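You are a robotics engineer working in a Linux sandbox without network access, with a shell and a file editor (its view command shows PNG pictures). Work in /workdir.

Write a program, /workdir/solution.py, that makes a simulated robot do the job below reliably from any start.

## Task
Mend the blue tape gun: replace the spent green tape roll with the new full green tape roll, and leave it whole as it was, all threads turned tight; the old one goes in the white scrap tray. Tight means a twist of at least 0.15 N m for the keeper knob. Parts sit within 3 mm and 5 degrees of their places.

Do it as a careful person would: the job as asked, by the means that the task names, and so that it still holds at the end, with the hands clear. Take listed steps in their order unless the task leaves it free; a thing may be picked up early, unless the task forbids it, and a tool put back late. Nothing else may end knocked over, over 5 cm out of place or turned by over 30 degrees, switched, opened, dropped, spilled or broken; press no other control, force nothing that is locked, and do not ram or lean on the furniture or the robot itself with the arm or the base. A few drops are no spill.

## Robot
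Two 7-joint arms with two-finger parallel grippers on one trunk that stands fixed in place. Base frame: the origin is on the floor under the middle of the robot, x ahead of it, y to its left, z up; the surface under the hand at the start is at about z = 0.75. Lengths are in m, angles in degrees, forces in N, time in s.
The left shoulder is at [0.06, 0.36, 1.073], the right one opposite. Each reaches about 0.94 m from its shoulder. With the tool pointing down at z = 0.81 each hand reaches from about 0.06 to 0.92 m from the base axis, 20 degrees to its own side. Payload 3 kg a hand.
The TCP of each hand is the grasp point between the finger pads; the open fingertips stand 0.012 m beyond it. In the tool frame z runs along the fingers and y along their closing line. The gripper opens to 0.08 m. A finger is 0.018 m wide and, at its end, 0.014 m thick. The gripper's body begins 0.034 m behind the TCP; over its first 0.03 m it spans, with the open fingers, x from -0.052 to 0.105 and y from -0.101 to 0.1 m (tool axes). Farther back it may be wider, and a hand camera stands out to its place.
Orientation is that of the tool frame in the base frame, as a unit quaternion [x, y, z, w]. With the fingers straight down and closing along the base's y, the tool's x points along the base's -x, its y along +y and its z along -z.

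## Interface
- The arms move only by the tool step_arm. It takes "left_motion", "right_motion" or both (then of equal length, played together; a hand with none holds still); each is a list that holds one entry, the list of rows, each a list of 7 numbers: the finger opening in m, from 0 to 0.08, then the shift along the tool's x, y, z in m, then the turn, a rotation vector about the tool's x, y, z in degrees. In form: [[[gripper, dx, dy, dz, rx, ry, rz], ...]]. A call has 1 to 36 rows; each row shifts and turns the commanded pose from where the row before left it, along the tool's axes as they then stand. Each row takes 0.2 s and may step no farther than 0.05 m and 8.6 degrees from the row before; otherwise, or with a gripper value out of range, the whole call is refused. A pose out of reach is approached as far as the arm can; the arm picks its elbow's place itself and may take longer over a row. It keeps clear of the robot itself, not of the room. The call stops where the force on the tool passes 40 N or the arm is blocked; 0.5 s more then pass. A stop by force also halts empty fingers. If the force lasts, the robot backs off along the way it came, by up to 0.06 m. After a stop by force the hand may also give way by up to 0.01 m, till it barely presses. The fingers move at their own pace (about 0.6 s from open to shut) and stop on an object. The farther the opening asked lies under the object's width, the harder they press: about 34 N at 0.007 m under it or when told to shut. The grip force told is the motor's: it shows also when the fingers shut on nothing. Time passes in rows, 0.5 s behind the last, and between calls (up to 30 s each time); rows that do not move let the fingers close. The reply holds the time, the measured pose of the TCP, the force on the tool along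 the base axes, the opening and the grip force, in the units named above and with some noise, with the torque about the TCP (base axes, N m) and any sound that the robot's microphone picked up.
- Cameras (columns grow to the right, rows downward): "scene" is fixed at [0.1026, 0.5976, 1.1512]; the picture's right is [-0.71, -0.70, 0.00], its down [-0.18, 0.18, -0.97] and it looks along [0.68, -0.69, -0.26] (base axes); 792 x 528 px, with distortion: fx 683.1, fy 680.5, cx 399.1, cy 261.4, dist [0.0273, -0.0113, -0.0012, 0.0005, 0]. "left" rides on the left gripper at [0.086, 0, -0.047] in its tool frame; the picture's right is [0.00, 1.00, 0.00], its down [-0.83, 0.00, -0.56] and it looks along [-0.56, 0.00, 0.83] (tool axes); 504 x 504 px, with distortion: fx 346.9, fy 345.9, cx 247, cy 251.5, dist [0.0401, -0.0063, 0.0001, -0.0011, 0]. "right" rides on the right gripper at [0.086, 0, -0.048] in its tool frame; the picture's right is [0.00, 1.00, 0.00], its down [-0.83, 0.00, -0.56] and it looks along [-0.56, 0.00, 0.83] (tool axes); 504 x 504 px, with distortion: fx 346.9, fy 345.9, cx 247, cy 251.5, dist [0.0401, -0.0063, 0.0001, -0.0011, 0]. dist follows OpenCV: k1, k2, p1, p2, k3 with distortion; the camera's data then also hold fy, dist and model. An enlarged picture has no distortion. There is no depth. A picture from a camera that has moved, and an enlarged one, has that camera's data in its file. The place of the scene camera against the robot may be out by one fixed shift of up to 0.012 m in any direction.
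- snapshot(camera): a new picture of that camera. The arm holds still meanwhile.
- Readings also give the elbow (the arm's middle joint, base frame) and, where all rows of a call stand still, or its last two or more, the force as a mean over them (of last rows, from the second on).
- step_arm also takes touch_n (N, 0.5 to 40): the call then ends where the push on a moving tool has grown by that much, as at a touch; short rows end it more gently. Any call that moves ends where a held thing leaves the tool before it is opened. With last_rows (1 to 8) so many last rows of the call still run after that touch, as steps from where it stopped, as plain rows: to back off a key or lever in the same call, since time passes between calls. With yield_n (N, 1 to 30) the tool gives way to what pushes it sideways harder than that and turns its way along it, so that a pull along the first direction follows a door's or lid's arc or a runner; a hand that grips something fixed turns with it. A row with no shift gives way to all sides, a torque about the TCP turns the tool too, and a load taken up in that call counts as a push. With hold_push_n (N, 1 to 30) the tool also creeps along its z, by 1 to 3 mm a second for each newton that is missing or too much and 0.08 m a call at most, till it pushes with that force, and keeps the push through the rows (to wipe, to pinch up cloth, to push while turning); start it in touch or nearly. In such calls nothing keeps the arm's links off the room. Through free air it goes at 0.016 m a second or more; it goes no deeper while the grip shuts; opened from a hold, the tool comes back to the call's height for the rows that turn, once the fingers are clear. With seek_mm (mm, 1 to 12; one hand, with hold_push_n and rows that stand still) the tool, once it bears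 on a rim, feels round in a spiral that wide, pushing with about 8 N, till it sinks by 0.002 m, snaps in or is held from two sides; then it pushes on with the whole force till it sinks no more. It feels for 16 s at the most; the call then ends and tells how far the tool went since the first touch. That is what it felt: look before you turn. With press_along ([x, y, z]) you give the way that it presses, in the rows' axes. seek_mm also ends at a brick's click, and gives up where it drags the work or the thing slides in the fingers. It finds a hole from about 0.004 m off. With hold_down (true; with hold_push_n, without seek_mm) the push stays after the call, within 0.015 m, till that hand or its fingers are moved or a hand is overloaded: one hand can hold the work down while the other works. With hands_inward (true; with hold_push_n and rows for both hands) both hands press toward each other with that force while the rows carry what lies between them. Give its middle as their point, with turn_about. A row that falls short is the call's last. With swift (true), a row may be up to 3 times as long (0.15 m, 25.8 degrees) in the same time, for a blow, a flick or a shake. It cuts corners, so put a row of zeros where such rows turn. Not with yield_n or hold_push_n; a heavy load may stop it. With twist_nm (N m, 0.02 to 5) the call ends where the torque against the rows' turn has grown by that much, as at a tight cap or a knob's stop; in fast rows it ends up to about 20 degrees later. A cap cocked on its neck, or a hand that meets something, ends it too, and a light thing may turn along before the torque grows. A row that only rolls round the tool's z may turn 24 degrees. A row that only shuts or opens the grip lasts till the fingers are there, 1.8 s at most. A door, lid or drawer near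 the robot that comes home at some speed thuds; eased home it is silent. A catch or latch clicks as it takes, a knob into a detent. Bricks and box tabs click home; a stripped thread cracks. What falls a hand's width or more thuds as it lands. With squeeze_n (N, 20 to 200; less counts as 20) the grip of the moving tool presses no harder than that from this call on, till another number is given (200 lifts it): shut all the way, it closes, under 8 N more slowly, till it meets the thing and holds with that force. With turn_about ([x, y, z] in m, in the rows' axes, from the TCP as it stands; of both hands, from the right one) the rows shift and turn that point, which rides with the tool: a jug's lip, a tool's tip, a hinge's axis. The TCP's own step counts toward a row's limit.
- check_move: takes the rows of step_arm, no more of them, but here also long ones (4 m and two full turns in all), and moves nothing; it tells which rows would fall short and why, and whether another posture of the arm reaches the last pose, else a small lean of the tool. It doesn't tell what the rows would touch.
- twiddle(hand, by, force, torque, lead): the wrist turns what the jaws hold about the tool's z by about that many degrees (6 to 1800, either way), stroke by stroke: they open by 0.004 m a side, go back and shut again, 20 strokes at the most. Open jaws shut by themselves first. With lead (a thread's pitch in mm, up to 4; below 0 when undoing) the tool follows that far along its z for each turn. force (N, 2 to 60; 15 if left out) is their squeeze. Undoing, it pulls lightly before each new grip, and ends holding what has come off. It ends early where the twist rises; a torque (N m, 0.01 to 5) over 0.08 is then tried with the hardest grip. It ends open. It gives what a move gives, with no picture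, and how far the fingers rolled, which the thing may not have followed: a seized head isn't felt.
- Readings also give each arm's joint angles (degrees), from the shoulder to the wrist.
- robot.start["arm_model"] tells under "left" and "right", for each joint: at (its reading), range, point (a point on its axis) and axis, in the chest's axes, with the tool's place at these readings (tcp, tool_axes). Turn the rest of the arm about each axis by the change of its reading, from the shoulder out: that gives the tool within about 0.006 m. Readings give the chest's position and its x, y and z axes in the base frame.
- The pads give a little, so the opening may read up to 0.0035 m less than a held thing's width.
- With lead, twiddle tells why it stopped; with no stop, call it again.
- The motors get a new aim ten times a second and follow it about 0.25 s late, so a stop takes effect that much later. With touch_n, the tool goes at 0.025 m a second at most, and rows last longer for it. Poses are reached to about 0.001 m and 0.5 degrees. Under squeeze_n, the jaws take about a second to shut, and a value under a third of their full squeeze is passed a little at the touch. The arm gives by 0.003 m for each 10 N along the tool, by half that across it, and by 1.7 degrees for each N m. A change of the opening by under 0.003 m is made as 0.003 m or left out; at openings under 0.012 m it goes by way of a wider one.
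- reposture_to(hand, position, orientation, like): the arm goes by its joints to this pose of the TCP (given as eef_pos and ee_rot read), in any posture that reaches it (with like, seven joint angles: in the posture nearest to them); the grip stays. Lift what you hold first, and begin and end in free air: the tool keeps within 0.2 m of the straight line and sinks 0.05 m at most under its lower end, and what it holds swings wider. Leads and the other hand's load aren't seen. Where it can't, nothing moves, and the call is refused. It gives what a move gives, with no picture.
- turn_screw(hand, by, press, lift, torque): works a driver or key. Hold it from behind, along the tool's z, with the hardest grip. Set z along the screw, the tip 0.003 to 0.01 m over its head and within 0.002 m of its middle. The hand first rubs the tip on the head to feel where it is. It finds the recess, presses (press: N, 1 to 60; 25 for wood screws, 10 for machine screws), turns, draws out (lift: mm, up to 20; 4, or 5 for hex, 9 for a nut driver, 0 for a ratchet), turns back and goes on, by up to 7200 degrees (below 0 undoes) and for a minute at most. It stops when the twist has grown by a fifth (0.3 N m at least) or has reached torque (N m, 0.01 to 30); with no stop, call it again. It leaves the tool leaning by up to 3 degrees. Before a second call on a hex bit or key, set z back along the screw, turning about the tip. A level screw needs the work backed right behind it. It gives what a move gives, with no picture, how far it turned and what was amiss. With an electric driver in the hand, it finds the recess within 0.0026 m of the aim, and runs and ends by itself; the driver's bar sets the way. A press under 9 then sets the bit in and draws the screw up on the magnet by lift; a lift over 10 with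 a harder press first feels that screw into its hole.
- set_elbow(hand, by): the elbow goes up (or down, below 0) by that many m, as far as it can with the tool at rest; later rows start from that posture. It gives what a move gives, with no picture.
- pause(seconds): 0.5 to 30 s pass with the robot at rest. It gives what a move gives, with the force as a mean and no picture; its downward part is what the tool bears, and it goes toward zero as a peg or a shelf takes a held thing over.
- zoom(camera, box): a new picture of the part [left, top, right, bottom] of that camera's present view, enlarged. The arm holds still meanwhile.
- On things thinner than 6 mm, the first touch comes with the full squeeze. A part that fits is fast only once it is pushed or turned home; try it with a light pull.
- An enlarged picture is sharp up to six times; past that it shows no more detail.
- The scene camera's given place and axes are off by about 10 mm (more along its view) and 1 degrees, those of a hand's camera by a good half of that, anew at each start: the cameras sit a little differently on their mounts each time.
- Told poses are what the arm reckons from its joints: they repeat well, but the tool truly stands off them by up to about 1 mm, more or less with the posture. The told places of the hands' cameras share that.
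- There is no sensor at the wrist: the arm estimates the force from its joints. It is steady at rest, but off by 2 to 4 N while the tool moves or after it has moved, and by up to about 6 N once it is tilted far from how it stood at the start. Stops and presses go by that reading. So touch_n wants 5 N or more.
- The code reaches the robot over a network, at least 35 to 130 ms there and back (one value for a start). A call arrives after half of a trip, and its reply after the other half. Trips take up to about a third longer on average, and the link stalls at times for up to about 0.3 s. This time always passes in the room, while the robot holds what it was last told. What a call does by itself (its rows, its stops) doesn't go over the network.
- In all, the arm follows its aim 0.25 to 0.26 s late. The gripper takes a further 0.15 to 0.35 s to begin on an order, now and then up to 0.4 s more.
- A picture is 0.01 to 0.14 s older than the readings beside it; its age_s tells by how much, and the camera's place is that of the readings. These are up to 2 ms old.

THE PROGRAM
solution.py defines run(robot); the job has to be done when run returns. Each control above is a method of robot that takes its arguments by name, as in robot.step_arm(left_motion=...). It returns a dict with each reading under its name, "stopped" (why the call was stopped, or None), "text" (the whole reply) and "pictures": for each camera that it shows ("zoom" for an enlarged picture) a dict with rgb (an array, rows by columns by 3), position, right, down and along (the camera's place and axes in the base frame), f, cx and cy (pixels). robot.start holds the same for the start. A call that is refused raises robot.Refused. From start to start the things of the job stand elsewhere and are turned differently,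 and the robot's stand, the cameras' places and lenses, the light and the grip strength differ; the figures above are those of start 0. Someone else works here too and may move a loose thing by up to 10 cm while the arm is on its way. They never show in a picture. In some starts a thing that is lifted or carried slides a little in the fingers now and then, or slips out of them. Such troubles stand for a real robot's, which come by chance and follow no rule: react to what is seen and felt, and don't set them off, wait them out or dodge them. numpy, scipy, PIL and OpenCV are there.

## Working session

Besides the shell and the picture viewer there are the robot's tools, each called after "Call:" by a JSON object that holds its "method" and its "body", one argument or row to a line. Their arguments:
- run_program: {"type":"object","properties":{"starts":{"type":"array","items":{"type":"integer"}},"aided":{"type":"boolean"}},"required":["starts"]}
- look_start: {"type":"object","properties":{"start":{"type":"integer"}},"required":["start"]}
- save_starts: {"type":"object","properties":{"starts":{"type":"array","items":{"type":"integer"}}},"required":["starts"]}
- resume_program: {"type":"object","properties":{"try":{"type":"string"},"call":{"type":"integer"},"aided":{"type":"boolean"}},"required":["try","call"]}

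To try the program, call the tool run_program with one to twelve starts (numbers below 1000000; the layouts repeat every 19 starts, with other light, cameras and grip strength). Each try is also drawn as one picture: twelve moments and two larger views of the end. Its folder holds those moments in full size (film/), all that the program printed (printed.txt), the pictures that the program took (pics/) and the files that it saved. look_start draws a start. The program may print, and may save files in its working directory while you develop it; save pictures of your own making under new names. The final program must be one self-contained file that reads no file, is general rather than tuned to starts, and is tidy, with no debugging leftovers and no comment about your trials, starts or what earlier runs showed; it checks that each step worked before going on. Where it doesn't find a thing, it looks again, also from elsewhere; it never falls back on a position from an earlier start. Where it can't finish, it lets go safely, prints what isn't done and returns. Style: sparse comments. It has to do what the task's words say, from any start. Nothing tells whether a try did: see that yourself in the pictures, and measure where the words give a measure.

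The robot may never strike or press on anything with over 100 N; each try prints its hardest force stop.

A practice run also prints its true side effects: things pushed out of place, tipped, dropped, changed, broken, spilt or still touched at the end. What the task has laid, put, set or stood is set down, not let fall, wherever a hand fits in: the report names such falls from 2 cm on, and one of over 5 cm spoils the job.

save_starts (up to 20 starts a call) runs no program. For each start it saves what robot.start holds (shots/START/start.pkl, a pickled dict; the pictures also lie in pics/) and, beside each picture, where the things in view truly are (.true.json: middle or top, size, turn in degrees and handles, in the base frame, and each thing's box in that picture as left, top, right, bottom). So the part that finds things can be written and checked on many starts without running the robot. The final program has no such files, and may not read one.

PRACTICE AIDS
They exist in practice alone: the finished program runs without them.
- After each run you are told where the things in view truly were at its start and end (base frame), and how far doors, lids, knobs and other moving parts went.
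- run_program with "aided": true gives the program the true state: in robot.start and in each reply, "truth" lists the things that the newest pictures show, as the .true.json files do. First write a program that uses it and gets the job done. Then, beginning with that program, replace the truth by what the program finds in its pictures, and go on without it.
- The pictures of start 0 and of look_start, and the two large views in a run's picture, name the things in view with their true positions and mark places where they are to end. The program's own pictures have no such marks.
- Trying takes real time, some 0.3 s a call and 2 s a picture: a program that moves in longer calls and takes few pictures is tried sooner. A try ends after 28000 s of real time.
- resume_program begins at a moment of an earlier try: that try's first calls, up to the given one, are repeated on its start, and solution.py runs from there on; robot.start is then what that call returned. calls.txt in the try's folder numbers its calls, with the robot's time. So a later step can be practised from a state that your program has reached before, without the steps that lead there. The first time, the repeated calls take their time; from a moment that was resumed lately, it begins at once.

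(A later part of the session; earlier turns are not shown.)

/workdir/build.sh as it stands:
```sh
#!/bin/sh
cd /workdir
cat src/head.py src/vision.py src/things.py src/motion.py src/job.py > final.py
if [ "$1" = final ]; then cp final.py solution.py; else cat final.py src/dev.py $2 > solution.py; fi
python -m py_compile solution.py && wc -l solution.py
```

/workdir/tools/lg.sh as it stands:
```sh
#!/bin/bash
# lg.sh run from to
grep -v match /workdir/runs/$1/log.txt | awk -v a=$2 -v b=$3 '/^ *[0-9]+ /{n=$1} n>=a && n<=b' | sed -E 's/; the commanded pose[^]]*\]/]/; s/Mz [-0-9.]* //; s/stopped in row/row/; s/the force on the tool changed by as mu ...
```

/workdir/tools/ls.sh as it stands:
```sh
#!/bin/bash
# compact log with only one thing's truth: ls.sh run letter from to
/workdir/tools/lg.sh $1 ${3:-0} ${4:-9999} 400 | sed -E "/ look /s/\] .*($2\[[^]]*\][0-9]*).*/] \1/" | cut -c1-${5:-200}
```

```bash
cd /workdir && cat src/dev.py && tools/ls.sh 027_start45 K 0 400 200 | grep -E "DROP|pose|Stopped|Fail|force|stop" | head -60; cat runs/027_start45/printed.txt | tail -20; ./build.sh
```

```text
# ================= development only
import json as _json, builtins as _b, traceback as _tb, sys as _sys
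def _log(*a):
    with open('log.txt', 'a') as f: _b.print(*a, file=f)
np.set_printoptions(precision=4, suppress=True, linewidth=200)
def _where():
    return '/'.join(f.name for f in _tb.extract_stack() if f.name in vars(Job) and f.name not in ('use',))
class _Spy:
    def __init__(s, robot):
        s.r, s.start, s.Refused, s.n, s.last, s.truth = robot, dict(robot.start), robot.Refused, 0, dict(robot.start), {}
        if not all(c in (s.start.get('pictures') or {}) for c in ('left', 'right')):
            if 'right_eef_pos' not in s.start: s.start = dict(robot.pause(seconds=0.5)); s.last = dict(s.start)
            s.start['pictures'] = {c: {'rgb': np.zeros((4, 4, 3))} for c in ('left', 'right')}
    def __getattr__(s, name):
        def call(**kw):
            r = getattr(s.r, name)(**kw); s.n += 1
            for t in r.get('truth') or []:
                if 'centre' in t: s.truth[t['name']] = t
            if name == 'snapshot':
                c = kw['camera']; p = r['pictures'][c]; f = f'd{s.n:03d}_{c}'
                cv2.imwrite(f + '.png', p['rgb'][..., ::-1])
                _json.dump({'cam': {k: (v.tolist() if hasattr(v, 'tolist') else v) for k, v in p.items() if k != 'rgb'}, 'side': c, 'pos': list(s.last[c + '_eef_pos']), 'rot': list(s.last[c + '_ee_rot']), 'gap': s.last[c + '_finger_gap'], 'truth': s.truth, 'extra': {'where': _where(), 'mount': getattr(_JOB[0], c).mount.tolist(), 'gains': getattr(_JOB[0], c).gains.tolist()}}, open(f + '.json', 'w'), default=lambda v: v.tolist())
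                _log(f'{s.n:3d} look {c} [{_where()}]', ' '.join(f"{n[0].upper()}{t['centre']}{t.get('tilt')}".replace(', ', ' ').replace('0.', '.') + (f"@{t['yaw']:.0f}" if n[0] in 'kb' else '') for n, t in sorted(s.truth.items()) if n.split()[0] in ('keeper', 'spent', 'full', 'blue', 'white')))
                return r
            s.last.update(r)
            h = kw.get('hand') or ('left' if 'left_motion' in kw else 'right')
            o = {k: v for k, v in kw.items() if 'motion' not in k and k != 'hand'}
            notes = [l[:150] for l in r['text'].split('\n') if not l.startswith(('left_', 'right_', 'chest', 't:')) and 'joints allow' not in l]
            _log(f"{s.n:3d} {h[0]} {name[:4]} t={r['t']}", np.array(r[h + '_eef_pos']), 'F', np.array(r[h + '_contact_force']).round(1), 'Mz', r[h + '_wrist_torque'][2], 'gap', r[h + '_finger_gap'], r[h + '_finger_force'], 'J' + ','.join('%.0f' % v for v in r[h + '_joint angles']), o or '', notes or '', f'[{_where()}]')
            return r
        return call
_JOB = []
_job_init = Job.__init__
def _init(self, robot): _JOB.append(self); _job_init(self, robot)
Job.__init__ = _init
def _wrap(f, show):
    def g(*a, **k):
        out = f(*a, **k); _log('      ', show(out, a)); return out
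    return g
_circle_init = Circle.__init__
def _ci(self, view, rims, *a, **k):
    _circle_init(self, view, rims, *a, **k); _log('         circle', rims[0].feature, self.centre, 'share %.2f slant %.1f' % (self.share, self.slant))
Circle.__init__ = _ci
match = _wrap(match, lambda o, a: f'  match {a[1][0][0]} {o[0]:.2f} {o[1]} {o[2]}')
calibrate = _wrap(calibrate, lambda o, a: f'calibrate {o}')
free_spot = _wrap(free_spot, lambda o, a: f'free {o} wish {a[1]}')
Job.sits_square = _wrap(Job.sits_square, lambda o, a: f'sits_square {o} {a[1].offset}')
tray_stands = _wrap(tray_stands, lambda o, a: f'tray_stands {o}')
_pose_init = Pose.__init__
def _pi(self, views, skin, *a):
    _pose_init(self, views, skin, *a); _log('         pose', len(views), [p.radius for p in (KNOB, FULL, SPENT) if p.skin is skin][0], self.centre, 'slant %.0f way %.0f share %.2f score %.3g' % (self.slant, bearing(self.axis), self.share, self.score))
Pose.__init__ = _pi
_run = run
def run(robot):
    _run(_Spy(robot))
=== DROP 0.08
=== DROP 0.015
 pose 3 0.0437 [ 0.5507 -0.2208 0.785 ] slant 48 way -166 share 0.93 score 1.06
=== DROP 0.03
 pose 3 0.0437 [ 0.5561 -0.2149 0.7863] slant 55 way -168 share 0.92 score 0.987
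=== DROP 0.07
 pose 3 0.0437 [ 0.561 -0.2145 0.7889] slant 55 way -167 share 0.90 score 0.892
=== DROP 0.09
=== DROP 0.06
=== DROP 0.045
 pose 3 0.0437 [ 0.5662 -0.2171 0.7903] slant 63 way -167 share 0.91 score 0.874
1196 solution.py
```

Call:
{"method": "run_program", "body": {
  "starts": [41,19,20,28,47,49],
  "aided": true
}}

```text
start 41: the program ran to its end; ended at 691 s after 267 calls; force stops 0; side effects: none; picture: runs/028_start41/film.png
truly, at the start (base frame, m): blue tape gun middle [0.686, -0.08, 0.792], turned -91.0 degrees; full green tape roll middle [0.75, 0.281, 0.774], turned -75.0 degrees; keeper knob middle [0.647, -0.146, 0.822], turned -91.0 degrees; spent green tape roll middle [0.647, -0.146, 0.787], turned -91.0 degrees; white scrap tray top [0.622, -0.357, 0.754], turned -115.0 degrees; ball of used tape middle [0.578, 0.135, 0.762], turned 10.0 degrees; ball of used tape middle [0.632, 0.225, 0.762], turned -40.0 degrees; ball of used tape middle [0.552, 0.285, 0.762], turned -90.0 degrees; white scrap tray middle [0.622, -0.357, 0.767], turned -115.0 degrees; marker pen middle [0.565, 0.02, 0.759], turned -86.0 degrees; empty tape core middle [0.588, 0.39, 0.774], turned -50.0 degrees; tape middle [0.894, -0.263, 0.774], turned to 0.0 degrees (shut 0.0, open 75.0)
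truly, at the end (base frame, m): blue tape gun middle [0.678, -0.09, 0.792], turned -96.0 degrees; full green tape roll middle [0.633, -0.153, 0.787], turned -116.0 degrees; keeper knob middle [0.633, -0.153, 0.822], turned -151.0 degrees; spent green tape roll middle [0.628, -0.355, 0.778], turned -94.0 degrees; empty tape core middle [0.588, 0.39, 0.774], turned -50.0 degrees; ball of used tape middle [0.552, 0.285, 0.762], turned -90.0 degrees; ball of used tape middle [0.632, 0.225, 0.762], turned -40.0 degrees; white scrap tray middle [0.622, -0.357, 0.767], turned -115.0 degrees; ball of used tape middle [0.578, 0.135, 0.762], turned 10.0 degrees
truly, parts that move: tape turns from 0 (shut) to 75 (open) degrees: 0 at the start, 0 to 0 on the way, 0 at the end; tape turns from 0 (shut) to 75 (open) degrees: 0 at the start, 0 to 0 on the way, 0 at the end; tape turns from 0 (shut) to 75 (open) degrees: 0 at the start, 0 to 0 on the way, 0 at the end; tape turns from 0 (shut) to 75 (open) degrees: 0 at the start, 0 to 0 on the way, 0 at the end; tape turns from 0 (shut) to 75 (open) degrees: 0 at the start, 0 to 0 on the way, 0 at the end; tape gun brake nut turns from 0 (shut) to 180 (open) degrees: 0 at the start, 0 to 0 on the way, 0 at the end; tape turns from 0 (shut) to 75 (open) degrees: 0 at the start, 0 to 0 on the way, 0 at the end; tape turns from 0 (shut) to 75 (open) degrees: 0 at the start, 0 to 0 on the way, 0 at the end

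start 19: the program ran to its end; ended at 628 s after 203 calls; force stops 0; side effects: none; picture: runs/028_start19/film.png
truly, at the start (base frame, m): blue tape gun middle [0.741, -0.01, 0.792], turned -91.0 degrees; full green tape roll middle [0.863, 0.312, 0.774], turned 111.0 degrees; keeper knob middle [0.702, -0.077, 0.822], turned -91.0 degrees; spent green tape roll middle [0.702, -0.077, 0.787], turned -91.0 degrees; white scrap tray top [0.659, -0.278, 0.754], turned -101.0 degrees; white scrap tray middle [0.659, -0.278, 0.767], turned -101.0 degrees; ball of used tape middle [0.628, 0.185, 0.762], turned 10.0 degrees; ball of used tape middle [0.602, 0.335, 0.762], turned -90.0 degrees; ball of used tape middle [0.682, 0.275, 0.762], turned -40.0 degrees; empty tape core middle [0.638, 0.44, 0.774], turned -50.0 degrees; marker pen middle [0.615, 0.07, 0.759], turned -86.0 degrees
truly, at the end (base frame, m): blue tape gun middle [0.734, -0.021, 0.792], turned -95.0 degrees; full green tape roll middle [0.691, -0.086, 0.787], turned 72.0 degrees; keeper knob middle [0.691, -0.085, 0.822], turned -142.0 degrees; spent green tape roll middle [0.665, -0.279, 0.778], turned -94.0 degrees; white scrap tray top [0.659, -0.278, 0.754], turned -101.0 degrees; ball of used tape middle [0.602, 0.335, 0.762], turned -90.0 degrees; empty tape core middle [0.638, 0.44, 0.774], turned -50.0 degrees; ball of used tape middle [0.682, 0.275, 0.762], turned -40.0 degrees; ball of used tape middle [0.628, 0.185, 0.762], turned 10.0 degrees; white scrap tray middle [0.659, -0.278, 0.767], turned -101.0 degrees; marker pen middle [0.615, 0.07, 0.759], turned -86.0 degrees
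truly, parts that move: tape turns from 0 (shut) to 75 (open) degrees: 0 at the start, 0 to 0 on the way, 0 at the end; tape gun brake nut turns from 0 (shut) to 180 (open) degrees: 0 at the start, 0 to 0 on the way, 0 at the end; tape gun hub turns from 0 (shut) to 360 (open) degrees: -0 at the start, -0 to -0 on the way, -0 at the end; tape turns from 0 (shut) to 75 (open) degrees: 0 at the start, 0 to 0 on the way, 0 at the end; tape turns from 0 (shut) to 75 (open) degrees: 0 at the start, 0 to 0 on the way, 0 at the end; tape turns from 0 (shut) to 75 (open) degrees: 0 at the start, 0 to 0 on the way, 0 at the end; tape turns from 0 (shut) to 75 (open) degrees: 0 at the start, 0 to 0 on the way, 0 at the end; tape turns from 0 (shut) to 75 (open) degrees: 0 at the start, 0 to 0 on the way, 0 at the end

start 20: the program ran to its end; ended at 644 s after 203 calls; force stops 0; side effects: none; picture: runs/028_start20/film.png
truly, at the start (base frame, m): blue tape gun middle [0.793, -0.078, 0.792], turned -84.0 degrees; full green tape roll middle [0.898, 0.238, 0.774], turned -100.0 degrees; keeper knob middle [0.762, -0.149, 0.822], turned -84.0 degrees; spent green tape roll middle [0.762, -0.149, 0.787], turned -84.0 degrees; white scrap tray top [0.714, -0.323, 0.754], turned -98.0 degrees; ball of used tape middle [0.652, 0.285, 0.762], turned -90.0 degrees; ball of used tape middle [0.678, 0.135, 0.762], turned 10.0 degrees; white scrap tray middle [0.714, -0.323, 0.767], turned -98.0 degrees; ball of used tape middle [0.732, 0.225, 0.762], turned -40.0 degrees; marker pen middle [0.665, 0.02, 0.759], turned -86.0 degrees; empty tape core middle [0.688, 0.39, 0.774], turned -50.0 degrees
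truly, at the end (base frame, m): blue tape gun middle [0.786, -0.084, 0.792], turned -86.0 degrees; full green tape roll middle [0.754, -0.153, 0.787], turned -123.0 degrees; keeper knob middle [0.753, -0.154, 0.822], turned 162.0 degrees; spent green tape roll middle [0.721, -0.325, 0.778], turned -87.0 degrees; white scrap tray top [0.714, -0.323, 0.754], turned -98.0 degrees; empty tape core middle [0.688, 0.39, 0.774], turned -50.0 degrees; ball of used tape middle [0.652, 0.285, 0.762], turned -90.0 degrees; ball of used tape middle [0.732, 0.225, 0.762], turned -40.0 degrees; ball of used tape middle [0.678, 0.135, 0.762], turned 10.0 degrees; white scrap tray middle [0.714, -0.323, 0.767], turned -98.0 degrees; half used brown tape roll middle [0.697, 0.645, 0.774], turned -90.0 degrees
truly, parts that move: tape turns from 0 (shut) to 75 (open) degrees: 0 at the start, 0 to 0 on the way, 0 at the end; tape turns from 0 (shut) to 75 (open) degrees: 0 at the start, 0 to 0 on the way, 0 at the end; tape turns from 0 (shut) to 75 (open) degrees: 0 at the start, 0 to 0 on the way, 0 at the end; tape gun brake nut turns from 0 (shut) to 180 (open) degrees: 0 at the start, 0 to 0 on the way, 0 at the end; tape gun hub turns from 0 (shut) to 360 (open) degrees: -0 at the start, -0 to -0 on the way, -0 at the end; tape turns from 0 (shut) to 75 (open) degrees: 0 at the start, 0 to 0 on the way, 0 at the end; tape turns from 0 (shut) to 75 (open) degrees: 0 at the start, 0 to 0 on the way, 0 at the end; tape turns from 0 (shut) to 75 (open) degrees: 0 at the start, 0 to 0 on the way, 0 at the end

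start 28: the program ran to its end; ended at 623 s after 197 calls; force stops 0; side effects: none; picture: runs/028_start28/film.png
truly, at the start (base frame, m): blue tape gun middle [0.8, -0.116, 0.792], turned -94.0 degrees; full green tape roll middle [0.857, 0.193, 0.774], turned -118.0 degrees; keeper knob middle [0.758, -0.181, 0.822], turned -94.0 degrees; spent green tape roll middle [0.758, -0.181, 0.787], turned -94.0 degrees; white scrap tray top [0.731, -0.406, 0.754], turned -83.0 degrees; ball of used tape middle [0.678, 0.085, 0.762], turned 10.0 degrees; marker pen middle [0.665, -0.03, 0.759], turned -86.0 degrees; ball of used tape middle [0.652, 0.235, 0.762], turned -90.0 degrees; ball of used tape middle [0.732, 0.175, 0.762], turned -40.0 degrees; white scrap tray middle [0.731, -0.406, 0.767], turned -83.0 degrees; empty tape core middle [0.688, 0.34, 0.774], turned -50.0 degrees
truly, at the end (base frame, m): blue tape gun middle [0.797, -0.123, 0.792], turned -95.0 degrees; full green tape roll middle [0.753, -0.187, 0.787], turned -138.0 degrees; keeper knob middle [0.753, -0.187, 0.822], turned 172.0 degrees; spent green tape roll middle [0.733, -0.408, 0.778], turned -96.0 degrees; empty tape core middle [0.688, 0.34, 0.774], turned -50.0 degrees; ball of used tape middle [0.652, 0.235, 0.762], turned -90.0 degrees; half used brown tape roll middle [0.697, 0.595, 0.774], turned -90.0 degrees; white scrap tray middle [0.732, -0.406, 0.767], turned -83.0 degrees; ball of used tape middle [0.732, 0.175, 0.762], turned -40.0 degrees
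truly, parts that move: tape turns from 0 (shut) to 75 (open) degrees: 0 at the start, 0 to 0 on the way, 0 at the end; tape turns from 0 (shut) to 75 (open) degrees: 0 at the start, 0 to 0 on the way, 0 at the end; tape turns from 0 (shut) to 75 (open) degrees: 0 at the start, 0 to 0 on the way, 0 at the end; tape turns from 0 (shut) to 75 (open) degrees: 0 at the start, 0 to 0 on the way, 0 at the end; tape turns from 0 (shut) to 75 (open) degrees: 0 at the start, 0 to 0 on the way, 0 at the end; tape gun brake nut turns from 0 (shut) to 180 (open) degrees: 0 at the start, 0 to 0 on the way, 0 at the end; tape turns from 0 (shut) to 75 (open) degrees: 0 at the start, 0 to 0 on the way, 0 at the end; tape turns from 0 (shut) to 75 (open) degrees: 0 at the start, 0 to 0 on the way, 0 at the end

start 47: the program ran to its end; ended at 624 s after 195 calls; force stops 0; side effects: none; picture: runs/028_start47/film.png
truly, at the start (base frame, m): blue tape gun middle [0.8, -0.116, 0.792], turned -94.0 degrees; full green tape roll middle [0.857, 0.193, 0.774], turned -118.0 degrees; keeper knob middle [0.758, -0.181, 0.822], turned -94.0 degrees; spent green tape roll middle [0.758, -0.181, 0.787], turned -94.0 degrees; white scrap tray top [0.731, -0.406, 0.754], turned -83.0 degrees; white scrap tray middle [0.731, -0.406, 0.767], turned -83.0 degrees; ball of used tape middle [0.678, 0.085, 0.762], turned 10.0 degrees; marker pen middle [0.665, -0.03, 0.759], turned -86.0 degrees
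truly, at the end (base frame, m): blue tape gun middle [0.794, -0.124, 0.792], turned -95.0 degrees; full green tape roll middle [0.752, -0.189, 0.787], turned -156.0 degrees; keeper knob middle [0.751, -0.189, 0.822], turned 172.0 degrees; spent green tape roll middle [0.735, -0.406, 0.778], turned -94.0 degrees; white scrap tray top [0.732, -0.406, 0.754], turned -83.0 degrees; empty tape core middle [0.688, 0.34, 0.774], turned -50.0 degrees; ball of used tape middle [0.652, 0.235, 0.762], turned -90.0 degrees; white scrap tray middle [0.732, -0.406, 0.767], turned -83.0 degrees; ball of used tape middle [0.732, 0.175, 0.762], turned -40.0 degrees
truly, parts that move: tape turns from 0 (shut) to 75 (open) degrees: 0 at the start, 0 to 0 on the way, 0 at the end; tape gun brake nut turns from 0 (shut) to 180 (open) degrees: 0 at the start, 0 to 0 on the way, 0 at the end; tape gun hub turns from 0 (shut) to 360 (open) degrees: -0 at the start, -0 to -0 on the way, -0 at the end; tape turns from 0 (shut) to 75 (open) degrees: 0 at the start, 0 to 0 on the way, 0 at the end; tape turns from 0 (shut) to 75 (open) degrees: 0 at the start, 0 to 0 on the way, 0 at the end; tape turns from 0 (shut) to 75 (open) degrees: 0 at the start, 0 to 0 on the way, 0 at the end; tape turns from 0 (shut) to 75 (open) degrees: 0 at the start, 0 to 0 on the way, 0 at the end; tape turns from 0 (shut) to 75 (open) degrees: 0 at the start, 0 to 0 on the way, 0 at the end

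start 49: the program ran to its end; ended at 612 s after 200 calls; force stops 0; side effects: none; picture: runs/028_start49/film.png
truly, at the start (base frame, m): blue tape gun middle [0.747, -0.094, 0.792], turned -91.0 degrees; full green tape roll middle [0.827, 0.178, 0.774], turned -16.0 degrees; keeper knob middle [0.708, -0.161, 0.822], turned -91.0 degrees; spent green tape roll middle [0.708, -0.161, 0.787], turned -91.0 degrees; white scrap tray top [0.726, -0.384, 0.754], turned -89.0 degrees; ball of used tape middle [0.682, 0.175, 0.762], turned -40.0 degrees; ball of used tape middle [0.628, 0.085, 0.762], turned 10.0 degrees; ball of used tape middle [0.602, 0.235, 0.762], turned -90.0 degrees; empty tape core middle [0.638, 0.34, 0.774], turned -50.0 degrees; marker pen middle [0.615, -0.03, 0.759], turned -86.0 degrees; white scrap tray middle [0.726, -0.384, 0.767], turned -89.0 degrees
truly, at the end (base frame, m): blue tape gun middle [0.742, -0.1, 0.792], turned -91.0 degrees; full green tape roll middle [0.703, -0.166, 0.787], turned -52.0 degrees; keeper knob middle [0.703, -0.166, 0.822], turned -174.0 degrees; spent green tape roll middle [0.73, -0.386, 0.778], turned -89.0 degrees; white scrap tray top [0.726, -0.384, 0.754], turned -89.0 degrees; ball of used tape middle [0.682, 0.175, 0.762], turned -40.0 degrees; white scrap tray middle [0.726, -0.384, 0.767], turned -89.0 degrees; ball of used tape middle [0.628, 0.085, 0.762], turned 10.0 degrees
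truly, parts that move: tape turns from 0 (shut) to 75 (open) degrees: 0 at the start, 0 to 0 on the way, 0 at the end; tape turns from 0 (shut) to 75 (open) degrees: 0 at the start, 0 to 0 on the way, 0 at the end; tape turns from 0 (shut) to 75 (open) degrees: 0 at the start, 0 to 0 on the way, 0 at the end; tape turns from 0 (shut) to 75 (open) degrees: 0 at the start, 0 to 0 on the way, 0 at the end; tape turns from 0 (shut) to 75 (open) degrees: 0 at the start, 0 to 0 on the way, 0 at the end; tape turns from 0 (shut) to 75 (open) degrees: 0 at the start, 0 to 0 on the way, 0 at the end; tape turns from 0 (shut) to 75 (open) degrees: 0 at the start, 0 to 0 on the way, 0 at the end; tape turns from 0 (shut) to 75 (open) degrees: 0 at the start, 0 to 0 on the way, 0 at the end
```

View /workdir/runs/028_start20/film.png

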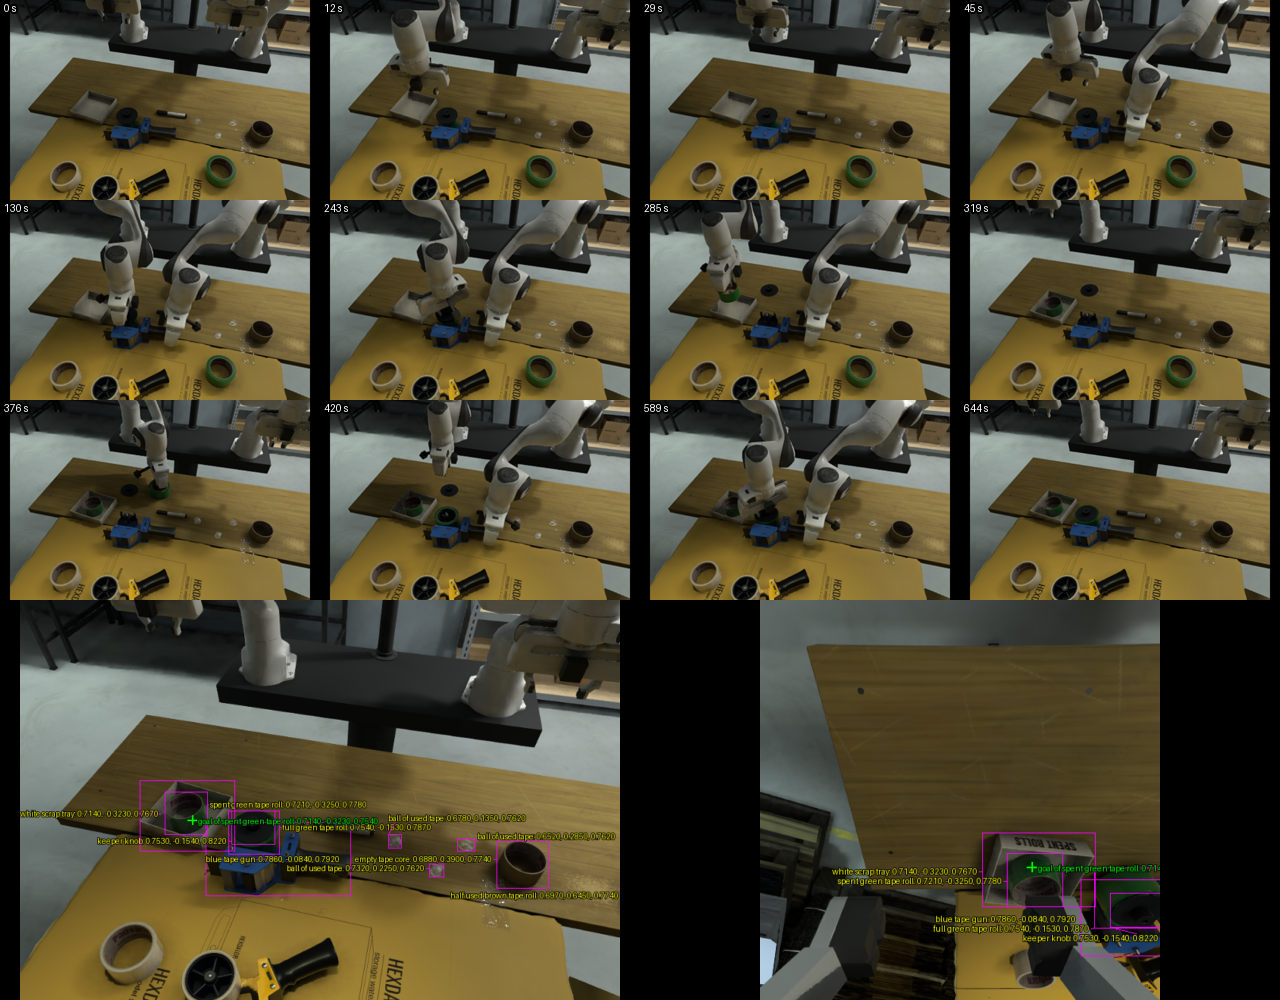

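```bash
cd /workdir; for s in 41 19 20 28 47 49; do echo == $s; cat runs/028_start$s/printed.txt | tail -5; grep -E "pose" runs/028_start$s/log.txt; done; cat tools/lg.sh
```

```text
== 41
 49 r step t=245.8 [ 0.4363 -0.1912  0.77  ] F [-0.1 -0.3  0.8] Mz 0.01 gap 0.0289 31.1 J-6,22,22,149,-39,13,-35 {'touch_n': 5} ["stopped in row 5 (right hand): the force on the tool changed by as much as was asked; the commanded pose now lies on the row's line, as far along as t"] [remove_knob/put_aside/set_down]
 73 r step t=276.8 [ 0.5881 -0.3532  0.7956] F [-0.6  0.1  1.5] Mz 0.02 gap 0.0039 32.2 J-40,33,37,128,-40,30,-60 {'touch_n': 5} ["stopped in row 6 (right hand): the force on the tool changed by as much as was asked; the commanded pose now lies on the row's line, as far along as t"] [scrap_spent_roll/set_down]
         pose 1 0.0413 [ 0.6259 -0.3553  0.7837] slant 2 way -31 share 0.80 score 0.0457
         pose 3 0.0413 [ 0.6274 -0.3553  0.7806] slant 3 way -23 share 0.85 score 0.235
         pose 3 0.0503 [ 0.6343 -0.3577  0.7841] slant 7 way 153 share 0.50 score 0.198
         pose 1 0.0503 [0.7468 0.2811 0.7784] slant 4 way -22 share 0.94 score 0.146
         pose 3 0.0503 [0.7507 0.2807 0.7734] slant 3 way 14 share 0.97 score 0.624
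         pose 3 0.0413 [0.7416 0.2845 0.7767] slant 10 way -18 share 0.87 score 0.292
108 l step t=338.1 [ 0.3944 -0.0287  0.7911] F [ 2.8 -1.7 -1.1] Mz 0.24 gap 0.0133 32.1 J28,27,19,133,-22,23,-32 {'touch_n': 5} ["stopped in row 6 (left hand): the force on the tool changed by as much as was asked; the commanded pose now lies on the row's line, as far along as th"] [mount_full_roll/stand_up/put_aside/set_down]
129 r step t=368.9 [ 0.5945 -0.1466  0.8033] F [-0.3 -0.6  1. ] Mz 0.14 gap 0.0133 31.8 J-20,40,41,118,-43,38,-38 {'touch_n': 15} ["stopped in row 8 (right hand): the force on the tool changed by as much as was asked; the commanded pose now lies on the row's line, as far along as t"] [mount_full_roll/slide_on_hub]
171 r step t=423.9 [ 0.4349 -0.1895  0.7741] F [-0.1 -1.2  1.3] Mz -0.07 gap 0.0285 31.7 J-108,-26,143,148,53,19,-100 {'touch_n': 5} ["stopped in row 5 (right hand): the force on the tool changed by as much as was asked; the commanded pose now lies on the row's line, as far along as t"] [refit_knob/put_aside/set_down]
172 r step t=424.8 [ 0.4348 -0.1895  0.7741] F [ 0.2 -1.4  0.3] Mz -0.1 gap 0.0285 32.2 J-108,-26,143,148,53,19,-100 {'touch_n': 8} ["stopped in row 2 (right hand): the force on the tool changed by as much as was asked; the commanded pose now lies on the row's line, as far along as t"] [refit_knob/put_aside/set_down]
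173 r step t=425.8 [ 0.4347 -0.1895  0.7741] F [ 0.5 -1.8  0.4] Mz -0.12 gap 0.0285 31.2 J-108,-26,143,148,53,19,-100 {'touch_n': 8} ["stopped in row 2 (right hand): the force on the tool changed by as much as was asked; the commanded pose now lies on the row's line, as far along as t"] [refit_knob/put_aside/set_down]
193 r step t=452.2 [ 0.4372 -0.1821  0.7808] F [-0.1 -0.7  1.4] Mz 0.12 gap 0.0281 31.8 J-21,24,37,148,-49,19,-25 {'touch_n': 5} ["stopped in row 3 (right hand): the force on the tool changed by as much as was asked; the commanded pose now lies on the row's line, as far along as t"] [refit_knob/put_aside/set_down]
194 r step t=453.1 [ 0.4372 -0.1821  0.7808] F [-1.  -0.4  0.5] Mz 0.03 gap 0.0281 31.7 J-21,24,37,148,-49,19,-25 {'touch_n': 8} ["stopped in row 2 (right hand): the force on the tool changed by as much as was asked; the commanded pose now lies on the row's line, as far along as t"] [refit_knob/put_aside/set_down]
195 r step t=454.1 [ 0.4371 -0.1822  0.7807] F [-0.4 -0.4  0.2] Mz 0.04 gap 0.0281 32.2 J-21,24,37,148,-49,19,-25 {'touch_n': 8} ["stopped in row 2 (right hand): the force on the tool changed by as much as was asked; the commanded pose now lies on the row's line, as far along as t"] [refit_knob/put_aside/set_down]
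199 r step t=461.0 [ 0.3772 -0.1836  0.7812] F [-0.5 -1.1  0.6] Mz -0.13 gap 0.0281 31.7 J-104,-19,145,156,52,13,-95 {'touch_n': 5} ["stopped in row 3 (right hand): the force on the tool changed by as much as was asked; the commanded pose now lies on the row's line, as far along as t"] [refit_knob/put_aside/set_down]
200 r step t=461.9 [ 0.3771 -0.1837  0.7812] F [-0.2 -0.9 -0.1] Mz -0.04 gap 0.0281 32.1 J-103,-19,145,156,52,13,-95 {'touch_n': 8} ["stopped in row 1 (right hand): the force on the tool changed by as much as was asked; the commanded pose now lies on the row's line, as far along as t"] [refit_knob/put_aside/set_down]
201 r step t=462.9 [ 0.3771 -0.1837  0.7812] F [ 0.2 -0.7  0.4] Mz -0.09 gap 0.0281 32.4 J-103,-19,145,156,53,13,-95 {'touch_n': 8} ["stopped in row 1 (right hand): the force on the tool changed by as much as was asked; the commanded pose now lies on the row's line, as far along as t"] [refit_knob/put_aside/set_down]
202 r step t=464.1 [ 0.3769 -0.1832  0.8215] F [ 0.7  0.3 -0.4] Mz -0.21 gap 0.0 24.9 J-85,-10,121,161,29,16,-77  ['stopped in row 4 (right hand): the held thing left the tool; the commanded pose is now the measured one'] [refit_knob/put_aside/set_down]
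215 r step t=482.2 [ 0.4357 -0.1907  0.7711] F [ 0.5 -0.1  0.4] Mz 0.04 gap 0.0285 32.3 J-109,-26,144,147,55,18,-102 {'touch_n': 5} ["stopped in row 5 (right hand): the force on the tool changed by as much as was asked; the commanded pose now lies on the row's line, as far along as t"] [refit_knob/put_aside/set_down]
216 r step t=483.2 [ 0.4371 -0.1906  0.7709] F [-0.1  0.  -0.1] Mz -0.18 gap 0.0285 31.5 J-109,-26,144,147,55,19,-102 {'touch_n': 8} ["stopped in row 2 (right hand): the force on the tool changed by as much as was asked; the commanded pose now lies on the row's line, as far along as t"] [refit_knob/put_aside/set_down]
236 r step t=508.6 [ 0.6384 -0.1493  0.8356] F [-0.4 -0.6 -0.1] Mz 0.01 gap 0.0285 32.2 J-20,41,42,110,-39,44,-42 {'touch_n': 6} ["stopped in row 3 (right hand): the force on the tool changed by as much as was asked; the commanded pose now lies on the row's line, as far along as t"] [refit_knob/set_on_stud]
253 r step t=669.3 [ 0.6343 -0.1554  0.8301] F [ 0.7 -0.5  1.2] Mz -0.3 gap 0.0289 25.5 J-1,33,21,113,-19,37,-75 {'twist_nm': 0.27} ['stopped in row 4 (right hand): the torque grew by the amount asked; the commanded pose is now the measured one'] [refit_knob/tighten/snug]
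257 r step t=676.0 [ 0.6334 -0.1552  0.8305] F [-2.3 -0.3  3.5] Mz -0.15 gap 0.0289 23.3 J-0,33,20,114,-18,37,-73 {'twist_nm': 0.27} ['stopped in row 5 (right hand): the torque grew by the amount asked; the commanded pose is now the measured one'] [refit_knob/tighten/snug]
== 19
 49 r step t=251.8 [ 0.4911 -0.1143  0.7681] F [-0.8 -0.9  1.2] Mz 0.0 gap 0.0293 24.9 J8,29,18,135,-26,19,-40 {'touch_n': 5} ["stopped in row 6 (right hand): the force on the tool changed by as much as was asked; the commanded pose now lies on the row's line, as far along as t"] [remove_knob/put_aside/set_down]
 73 r step t=284.9 [ 0.6266 -0.2772  0.795 ] F [-1.7  0.1  2.6] Mz 0.06 gap 0.0039 24.8 J-12,33,19,121,-21,30,-66 {'touch_n': 5} ["stopped in row 6 (right hand): the force on the tool changed by as much as was asked; the commanded pose now lies on the row's line, as far along as t"] [scrap_spent_roll/set_down]
         pose 1 0.0413 [ 0.6638 -0.28    0.7822] slant 2 way -9 share 0.81 score 0.0424
         pose 3 0.0413 [ 0.6641 -0.2803  0.7801] slant 4 way 20 share 0.83 score 0.208
         pose 3 0.0503 [ 0.6715 -0.2784  0.7853] slant 7 way -163 share 0.49 score 0.163
         pose 1 0.0503 [0.8557 0.3138 0.7804] slant 3 way 42 share 0.94 score 0.134
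         pose 3 0.0503 [0.8619 0.3127 0.7726] slant 2 way -27 share 0.97 score 0.629
         pose 3 0.0413 [0.8518 0.3165 0.7772] slant 11 way -18 share 0.83 score 0.279
108 l step t=350.6 [0.4475 0.0319 0.7901] F [0.4 1.2 0. ] Mz -0.03 gap 0.0125 24.8 J16,27,21,134,-25,24,-35 {'touch_n': 5} ["stopped in row 6 (left hand): the force on the tool changed by as much as was asked; the commanded pose now lies on the row's line, as far along as th"] [mount_full_roll/stand_up/put_aside/set_down]
161 r step t=430.5 [ 0.6931 -0.0853  0.8411] F [-0.2 -0.7  1.6] Mz 0.2 gap 0.0293 25.2 J5,44,22,93,-20,48,-52 {'touch_n': 6} ["stopped in row 3 (right hand): the force on the tool changed by as much as was asked; the commanded pose now lies on the row's line, as far along as t"] [refit_knob/set_on_stud]
162 r step t=434.4 [ 0.6937 -0.0841  0.8357] F [ 0.  -1.3  1.6] Mz 0.11 gap 0.0293 25.3 J5,44,22,92,-20,48,-52 {'hold_push_n': 8, 'seek_mm': 5} ['the right tool went since the first touch: [0.0004, 0.0013, -0.0053]', 'stopped in row 5 (right hand): it sank and bears again, or is held from two sides; the commanded pose is now the measured one'] [refit_knob/set_on_stud]
189 r step t=603.9 [ 0.6916 -0.0865  0.8299] F [-1.1 -2.2  2.5] Mz 0.09 gap 0.0289 25.5 J9,43,17,93,-16,46,-53 {'twist_nm': 0.27} ['stopped in row 9 (right hand): the torque grew by the amount asked; the commanded pose is now the measured one'] [refit_knob/tighten/snug]
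193 r step t=611.1 [ 0.6913 -0.0867  0.8302] F [ 0.9 -1.3  1.7] Mz 0.17 gap 0.0289 25.0 J8,44,18,93,-18,46,-60 {'twist_nm': 0.27} ['stopped in row 7 (right hand): the torque grew by the amount asked; the commanded pose is now the measured one'] [refit_knob/tighten/snug]
196 r step t=615.0 [ 0.6919 -0.0868  0.8656] F [ 0.1 -1.1  0.2] Mz -0.01 gap 0.048 0.0 J8,40,18,94,-15,49,-55  ['stopped in row 1 (left hand): the held thing left the tool; the commanded pose is now the measured one'] [refit_knob/tighten/sight/sight_hub]
== 20
 49 r step t=254.1 [ 0.5579 -0.2145  0.7671] F [ 0.1 -0.8 -0.7] Mz -0.1 gap 0.0288 33.9 J-3,31,16,131,-22,21,-64 {'touch_n': 5} ["stopped in row 6 (right hand): the force on the tool changed by as much as was asked; the commanded pose now lies on the row's line, as far along as t"] [remove_knob/put_aside/set_down]
 73 r step t=288.6 [ 0.6818 -0.3293  0.7956] F [0.9 0.2 0.8] Mz -0.19 gap 0.004 35.1 J-20,40,23,109,-26,36,-76 {'touch_n': 5} ["stopped in row 6 (right hand): the force on the tool changed by as much as was asked; the commanded pose now lies on the row's line, as far along as t"] [scrap_spent_roll/set_down]
         pose 1 0.0413 [ 0.7208 -0.3248  0.7783] slant 2 way -29 share 0.81 score 0.0438
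         pose 3 0.0413 [ 0.7196 -0.3255  0.7797] slant 4 way 1 share 0.84 score 0.22
         pose 3 0.0503 [ 0.7266 -0.3271  0.784 ] slant 6 way 166 share 0.50 score 0.183
         pose 1 0.0503 [0.8894 0.2347 0.7761] slant 4 way -19 share 0.93 score 0.124
         pose 3 0.0503 [0.8967 0.234  0.7703] slant 1 way -35 share 0.81 score 0.474
         pose 3 0.0413 [0.8837 0.2385 0.7772] slant 11 way -1 share 0.76 score 0.262
108 l step t=354.3 [ 0.4952 -0.0582  0.7914] F [1.8 1.1 0.7] Mz 0.09 gap 0.013 35.1 J23,37,20,114,-22,33,-40 {'touch_n': 5} ["stopped in row 6 (left hand): the force on the tool changed by as much as was asked; the commanded pose now lies on the row's line, as far along as th"] [mount_full_roll/stand_up/put_aside/set_down]
161 r step t=435.9 [ 0.7633 -0.1549  0.8415] F [ 0.5  0.7 -0.6] Mz -0.04 gap 0.0288 35.6 J0,51,22,79,-20,54,-69 {'touch_n': 6} ["stopped in row 3 (right hand): the force on the tool changed by as much as was asked; the commanded pose now lies on the row's line, as far along as t"] [refit_knob/set_on_stud]
162 r step t=441.4 [ 0.7591 -0.1524  0.8358] F [-0.5 -1.2  1.6] Mz -0.11 gap 0.0285 35.2 J1,51,21,80,-21,53,-69 {'hold_push_n': 8, 'seek_mm': 5} ['the right tool went since the first touch: [-0.0042, 0.0022, -0.0055]', 'stopped in row 5 (right hand): it sank and bears again, or is held from two sides; the commanded pose is now the measured one'] [refit_knob/set_on_stud]
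189 r step t=620.5 [ 0.7541 -0.155   0.8301] F [ 0.2 -3.1  0.5] Mz -0.13 gap 0.0288 27.0 J-0,50,22,82,-22,52,-92 {'twist_nm': 0.27} ['stopped in row 3 (right hand): the torque grew by the amount asked; the commanded pose is now the measured one'] [refit_knob/tighten/snug]
193 r step t=626.7 [ 0.754  -0.1558  0.8304] F [ 0.1 -2.2 -1.3] Mz -0.33 gap 0.0288 26.7 J-0,50,22,82,-22,52,-92 {'twist_nm': 0.27} ['stopped in row 3 (right hand): the torque grew by the amount asked; the commanded pose is now the measured one'] [refit_knob/tighten/snug]
== 28
 49 r step t=250.2 [ 0.5459 -0.2095  0.7686] F [ 0.2 -0.3  1.7] Mz 0.23 gap 0.0291 34.1 J-2,29,16,133,-23,20,-54 {'touch_n': 5} ["stopped in row 6 (right hand): the force on the tool changed by as much as was asked; the commanded pose now lies on the row's line, as far along as t"] [remove_knob/put_aside/set_down]
 73 r step t=282.3 [ 0.6941 -0.4052  0.7945] F [ 0.7 -1.3  0.5] Mz -0.08 gap 0.0039 35.4 J-23,41,20,106,-21,37,-78 {'touch_n': 5} ["stopped in row 6 (right hand): the force on the tool changed by as much as was asked; the commanded pose now lies on the row's line, as far along as t"] [scrap_spent_roll/set_down]
         pose 1 0.0413 [ 0.732  -0.4078  0.7819] slant 2 way -32 share 0.80 score 0.0425
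         pose 3 0.0413 [ 0.7322 -0.4074  0.7802] slant 3 way -12 share 0.82 score 0.216
         pose 3 0.0503 [ 0.74   -0.4049  0.783 ] slant 7 way -149 share 0.50 score 0.189
         pose 1 0.0503 [0.8458 0.1953 0.7845] slant 3 way 0 share 0.95 score 0.163
         pose 3 0.0503 [0.8546 0.1939 0.7717] slant 3 way -103 share 0.90 score 0.533
         pose 3 0.0413 [0.842  0.2002 0.7782] slant 12 way -29 share 0.75 score 0.25
109 l step t=346.8 [ 0.5122 -0.0536  0.7903] F [-1.8 -1.1 -0.2] Mz -0.13 gap 0.0132 35.1 J28,37,14,112,-16,33,-48 {'touch_n': 5} ["stopped in row 6 (left hand): the force on the tool changed by as much as was asked; the commanded pose now lies on the row's line, as far along as th"] [mount_full_roll/stand_up/put_aside/set_down]
162 r step t=427.9 [ 0.756  -0.1844  0.8358] F [1.3 0.  0.3] Mz 0.12 gap 0.0291 35.1 J-2,49,20,84,-19,51,-62 {'touch_n': 6} ["stopped in row 3 (right hand): the force on the tool changed by as much as was asked; the commanded pose now lies on the row's line, as far along as t"] [refit_knob/set_on_stud]
183 r step t=600.4 [ 0.7532 -0.1885  0.8306] F [ 2.8 -1.2 -1.5] Mz -0.13 gap 0.0286 26.4 J-1,48,19,85,-18,50,-77 {'twist_nm': 0.27} ['stopped in row 5 (right hand): the torque grew by the amount asked; the commanded pose is now the measured one'] [refit_knob/tighten/snug]
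187 r step t=607.3 [ 0.7525 -0.1888  0.8307] F [ 0.  -1.1 -0.5] Mz 0.07 gap 0.029 26.7 J-0,48,18,86,-17,49,-70 {'twist_nm': 0.27} ['stopped in row 7 (right hand): the torque grew by the amount asked; the commanded pose is now the measured one'] [refit_knob/tighten/snug]
== 47
 49 r step t=246.9 [ 0.5446 -0.2078  0.7675] F [-1.   0.5  3.3] Mz 0.05 gap 0.0293 36.5 J-1,30,16,133,-23,20,-52 {'touch_n': 5} ["stopped in row 6 (right hand): the force on the tool changed by as much as was asked; the commanded pose now lies on the row's line, as far along as t"] [remove_knob/put_aside/set_down]
 73 r step t=278.8 [ 0.6957 -0.4046  0.7948] F [0.2 2.2 1.4] Mz 0.05 gap 0.004 38.1 J-23,41,20,106,-22,37,-78 {'touch_n': 5} ["stopped in row 6 (right hand): the force on the tool changed by as much as was asked; the commanded pose now lies on the row's line, as far along as t"] [scrap_spent_roll/set_down]
         pose 1 0.0413 [ 0.7334 -0.4048  0.7798] slant 3 way -29 share 0.78 score 0.0437
         pose 3 0.0413 [ 0.7334 -0.4051  0.7794] slant 4 way -18 share 0.82 score 0.215
         pose 3 0.0503 [ 0.7407 -0.4071  0.7837] slant 7 way 165 share 0.51 score 0.184
         pose 1 0.0503 [0.8644 0.1989 0.7796] slant 2 way -7 share 0.93 score 0.148
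         pose 3 0.0503 [0.86   0.1958 0.7796] slant 2 way 75 share 0.82 score 0.52
         pose 3 0.0413 [0.8526 0.1999 0.7854] slant 13 way -32 share 0.86 score 0.331
108 l step t=342.0 [ 0.5094 -0.0542  0.7897] F [ 0.4  1.7 -0.6] Mz 0.07 gap 0.013 38.0 J31,37,12,112,-13,32,-50 {'touch_n': 5} ["stopped in row 6 (left hand): the force on the tool changed by as much as was asked; the commanded pose now lies on the row's line, as far along as th"] [mount_full_roll/stand_up/put_aside/set_down]
129 r step t=373.4 [ 0.7101 -0.1802  0.8035] F [-0.7  1.5  2.4] Mz 0.02 gap 0.0129 37.8 J-2,45,20,96,-21,42,-59 {'touch_n': 15} ["stopped in row 8 (right hand): the force on the tool changed by as much as was asked; the commanded pose now lies on the row's line, as far along as t"] [mount_full_roll/slide_on_hub]
161 r step t=420.2 [ 0.7531 -0.1833  0.842 ] F [-0.5  1.   1.9] Mz 0.04 gap 0.029 38.1 J-1,47,19,85,-18,51,-61 {'touch_n': 6} ["stopped in row 3 (right hand): the force on the tool changed by as much as was asked; the commanded pose now lies on the row's line, as far along as t"] [refit_knob/set_on_stud]
181 r step t=601.8 [ 0.7521 -0.1881  0.8285] F [0.4 0.8 2.5] Mz 0.07 gap 0.0286 23.8 J-2,48,20,85,-20,50,-82 {'twist_nm': 0.27} ['stopped in row 4 (right hand): the torque grew by the amount asked; the commanded pose is now the measured one'] [refit_knob/tighten/snug]
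185 r step t=608.7 [ 0.7519 -0.1887  0.8285] F [-1.1  2.   0.3] Mz -0.04 gap 0.0286 20.9 J-1,48,19,86,-18,49,-77 {'twist_nm': 0.27} ['stopped in row 4 (right hand): the torque grew by the amount asked; the commanded pose is now the measured one'] [refit_knob/tighten/snug]
== 49
 49 r step t=246.3 [ 0.499  -0.2041  0.7675] F [-0.6  0.2  1. ] Mz 0.15 gap 0.0287 25.9 J-4,26,18,140,-29,16,-50 {'touch_n': 5} ["stopped in row 6 (right hand): the force on the tool changed by as much as was asked; the commanded pose now lies on the row's line, as far along as t"] [remove_knob/put_aside/set_down]
 73 r step t=278.1 [ 0.6906 -0.387   0.7936] F [0.3 0.9 0.9] Mz 0.08 gap 0.0042 26.0 J-29,42,27,107,-30,38,-74 {'touch_n': 5} ["stopped in row 6 (right hand): the force on the tool changed by as much as was asked; the commanded pose now lies on the row's line, as far along as t"] [scrap_spent_roll/set_down]
         pose 1 0.0413 [ 0.7283 -0.3855  0.784 ] slant 3 way -30 share 0.80 score 0.0463
         pose 3 0.0413 [ 0.7303 -0.3854  0.7791] slant 3 way -11 share 0.83 score 0.229
         pose 3 0.0503 [ 0.7376 -0.3863  0.7855] slant 8 way 170 share 0.50 score 0.195
         pose 1 0.0503 [0.8254 0.1761 0.7872] slant 3 way -24 share 0.92 score 0.147
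         pose 3 0.0503 [0.8291 0.1762 0.7829] slant 3 way -34 share 0.95 score 0.672
         pose 3 0.0413 [0.8205 0.179  0.7817] slant 14 way -20 share 0.92 score 0.36
108 l step t=340.5 [ 0.4532 -0.0479  0.7898] F [-0.5  1.6 -1.2] Mz 0.16 gap 0.0126 25.7 J22,34,23,122,-26,30,-39 {'touch_n': 5} ["stopped in row 6 (left hand): the force on the tool changed by as much as was asked; the commanded pose now lies on the row's line, as far along as th"] [mount_full_roll/stand_up/put_aside/set_down]
129 r step t=372.1 [ 0.663  -0.1642  0.8029] F [ 2.  -0.3  2.5] Mz 0.22 gap 0.0123 26.2 J-7,41,26,106,-27,39,-56 {'touch_n': 15} ["stopped in row 8 (right hand): the force on the tool changed by as much as was asked; the commanded pose now lies on the row's line, as far along as t"] [mount_full_roll/slide_on_hub]
161 r step t=418.8 [ 0.7064 -0.1637  0.8369] F [ 1.1 -0.8  0.4] Mz 0.08 gap 0.0286 25.6 J-7,43,27,96,-26,47,-59 {'touch_n': 6} ["stopped in row 3 (right hand): the force on the tool changed by as much as was asked; the commanded pose now lies on the row's line, as far along as t"] [refit_knob/set_on_stud]
186 r step t=589.0 [ 0.7039 -0.1668  0.83  ] F [ 2.   1.7 -0.4] Mz -0.24 gap 0.0287 26.1 J2,41,17,98,-16,44,-60 {'twist_nm': 0.27} ['stopped in row 11 (right hand): the torque grew by the amount asked; the commanded pose is now the measured one'] [refit_knob/tighten/snug]
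190 r step t=595.5 [ 0.7032 -0.1671  0.8305] F [ 1.1  0.3 -0.1] Mz -0.14 gap 0.0287 25.4 J-2,42,22,98,-21,44,-85 {'twist_nm': 0.27} ['stopped in row 3 (right hand): the torque grew by the amount asked; the commanded pose is now the measured one'] [refit_knob/tighten/snug]
#!/bin/bash
# lg.sh run from to
grep -v match /workdir/runs/$1/log.txt | awk -v a=$2 -v b=$3 '/^ *[0-9]+ /{n=$1} n>=a && n<=b' | sed -E 's/; the commanded pose[^]]*\]/]/; s/Mz [-0-9.]* //; s/stopped in row/row/; s/the force on the tool changed by as much as was asked/touch/; s/\[[a-z_]+\/([a-z_\/]+)\]/[\1]/; s/ +/ /g' | cut -c1-${4:-230}
```

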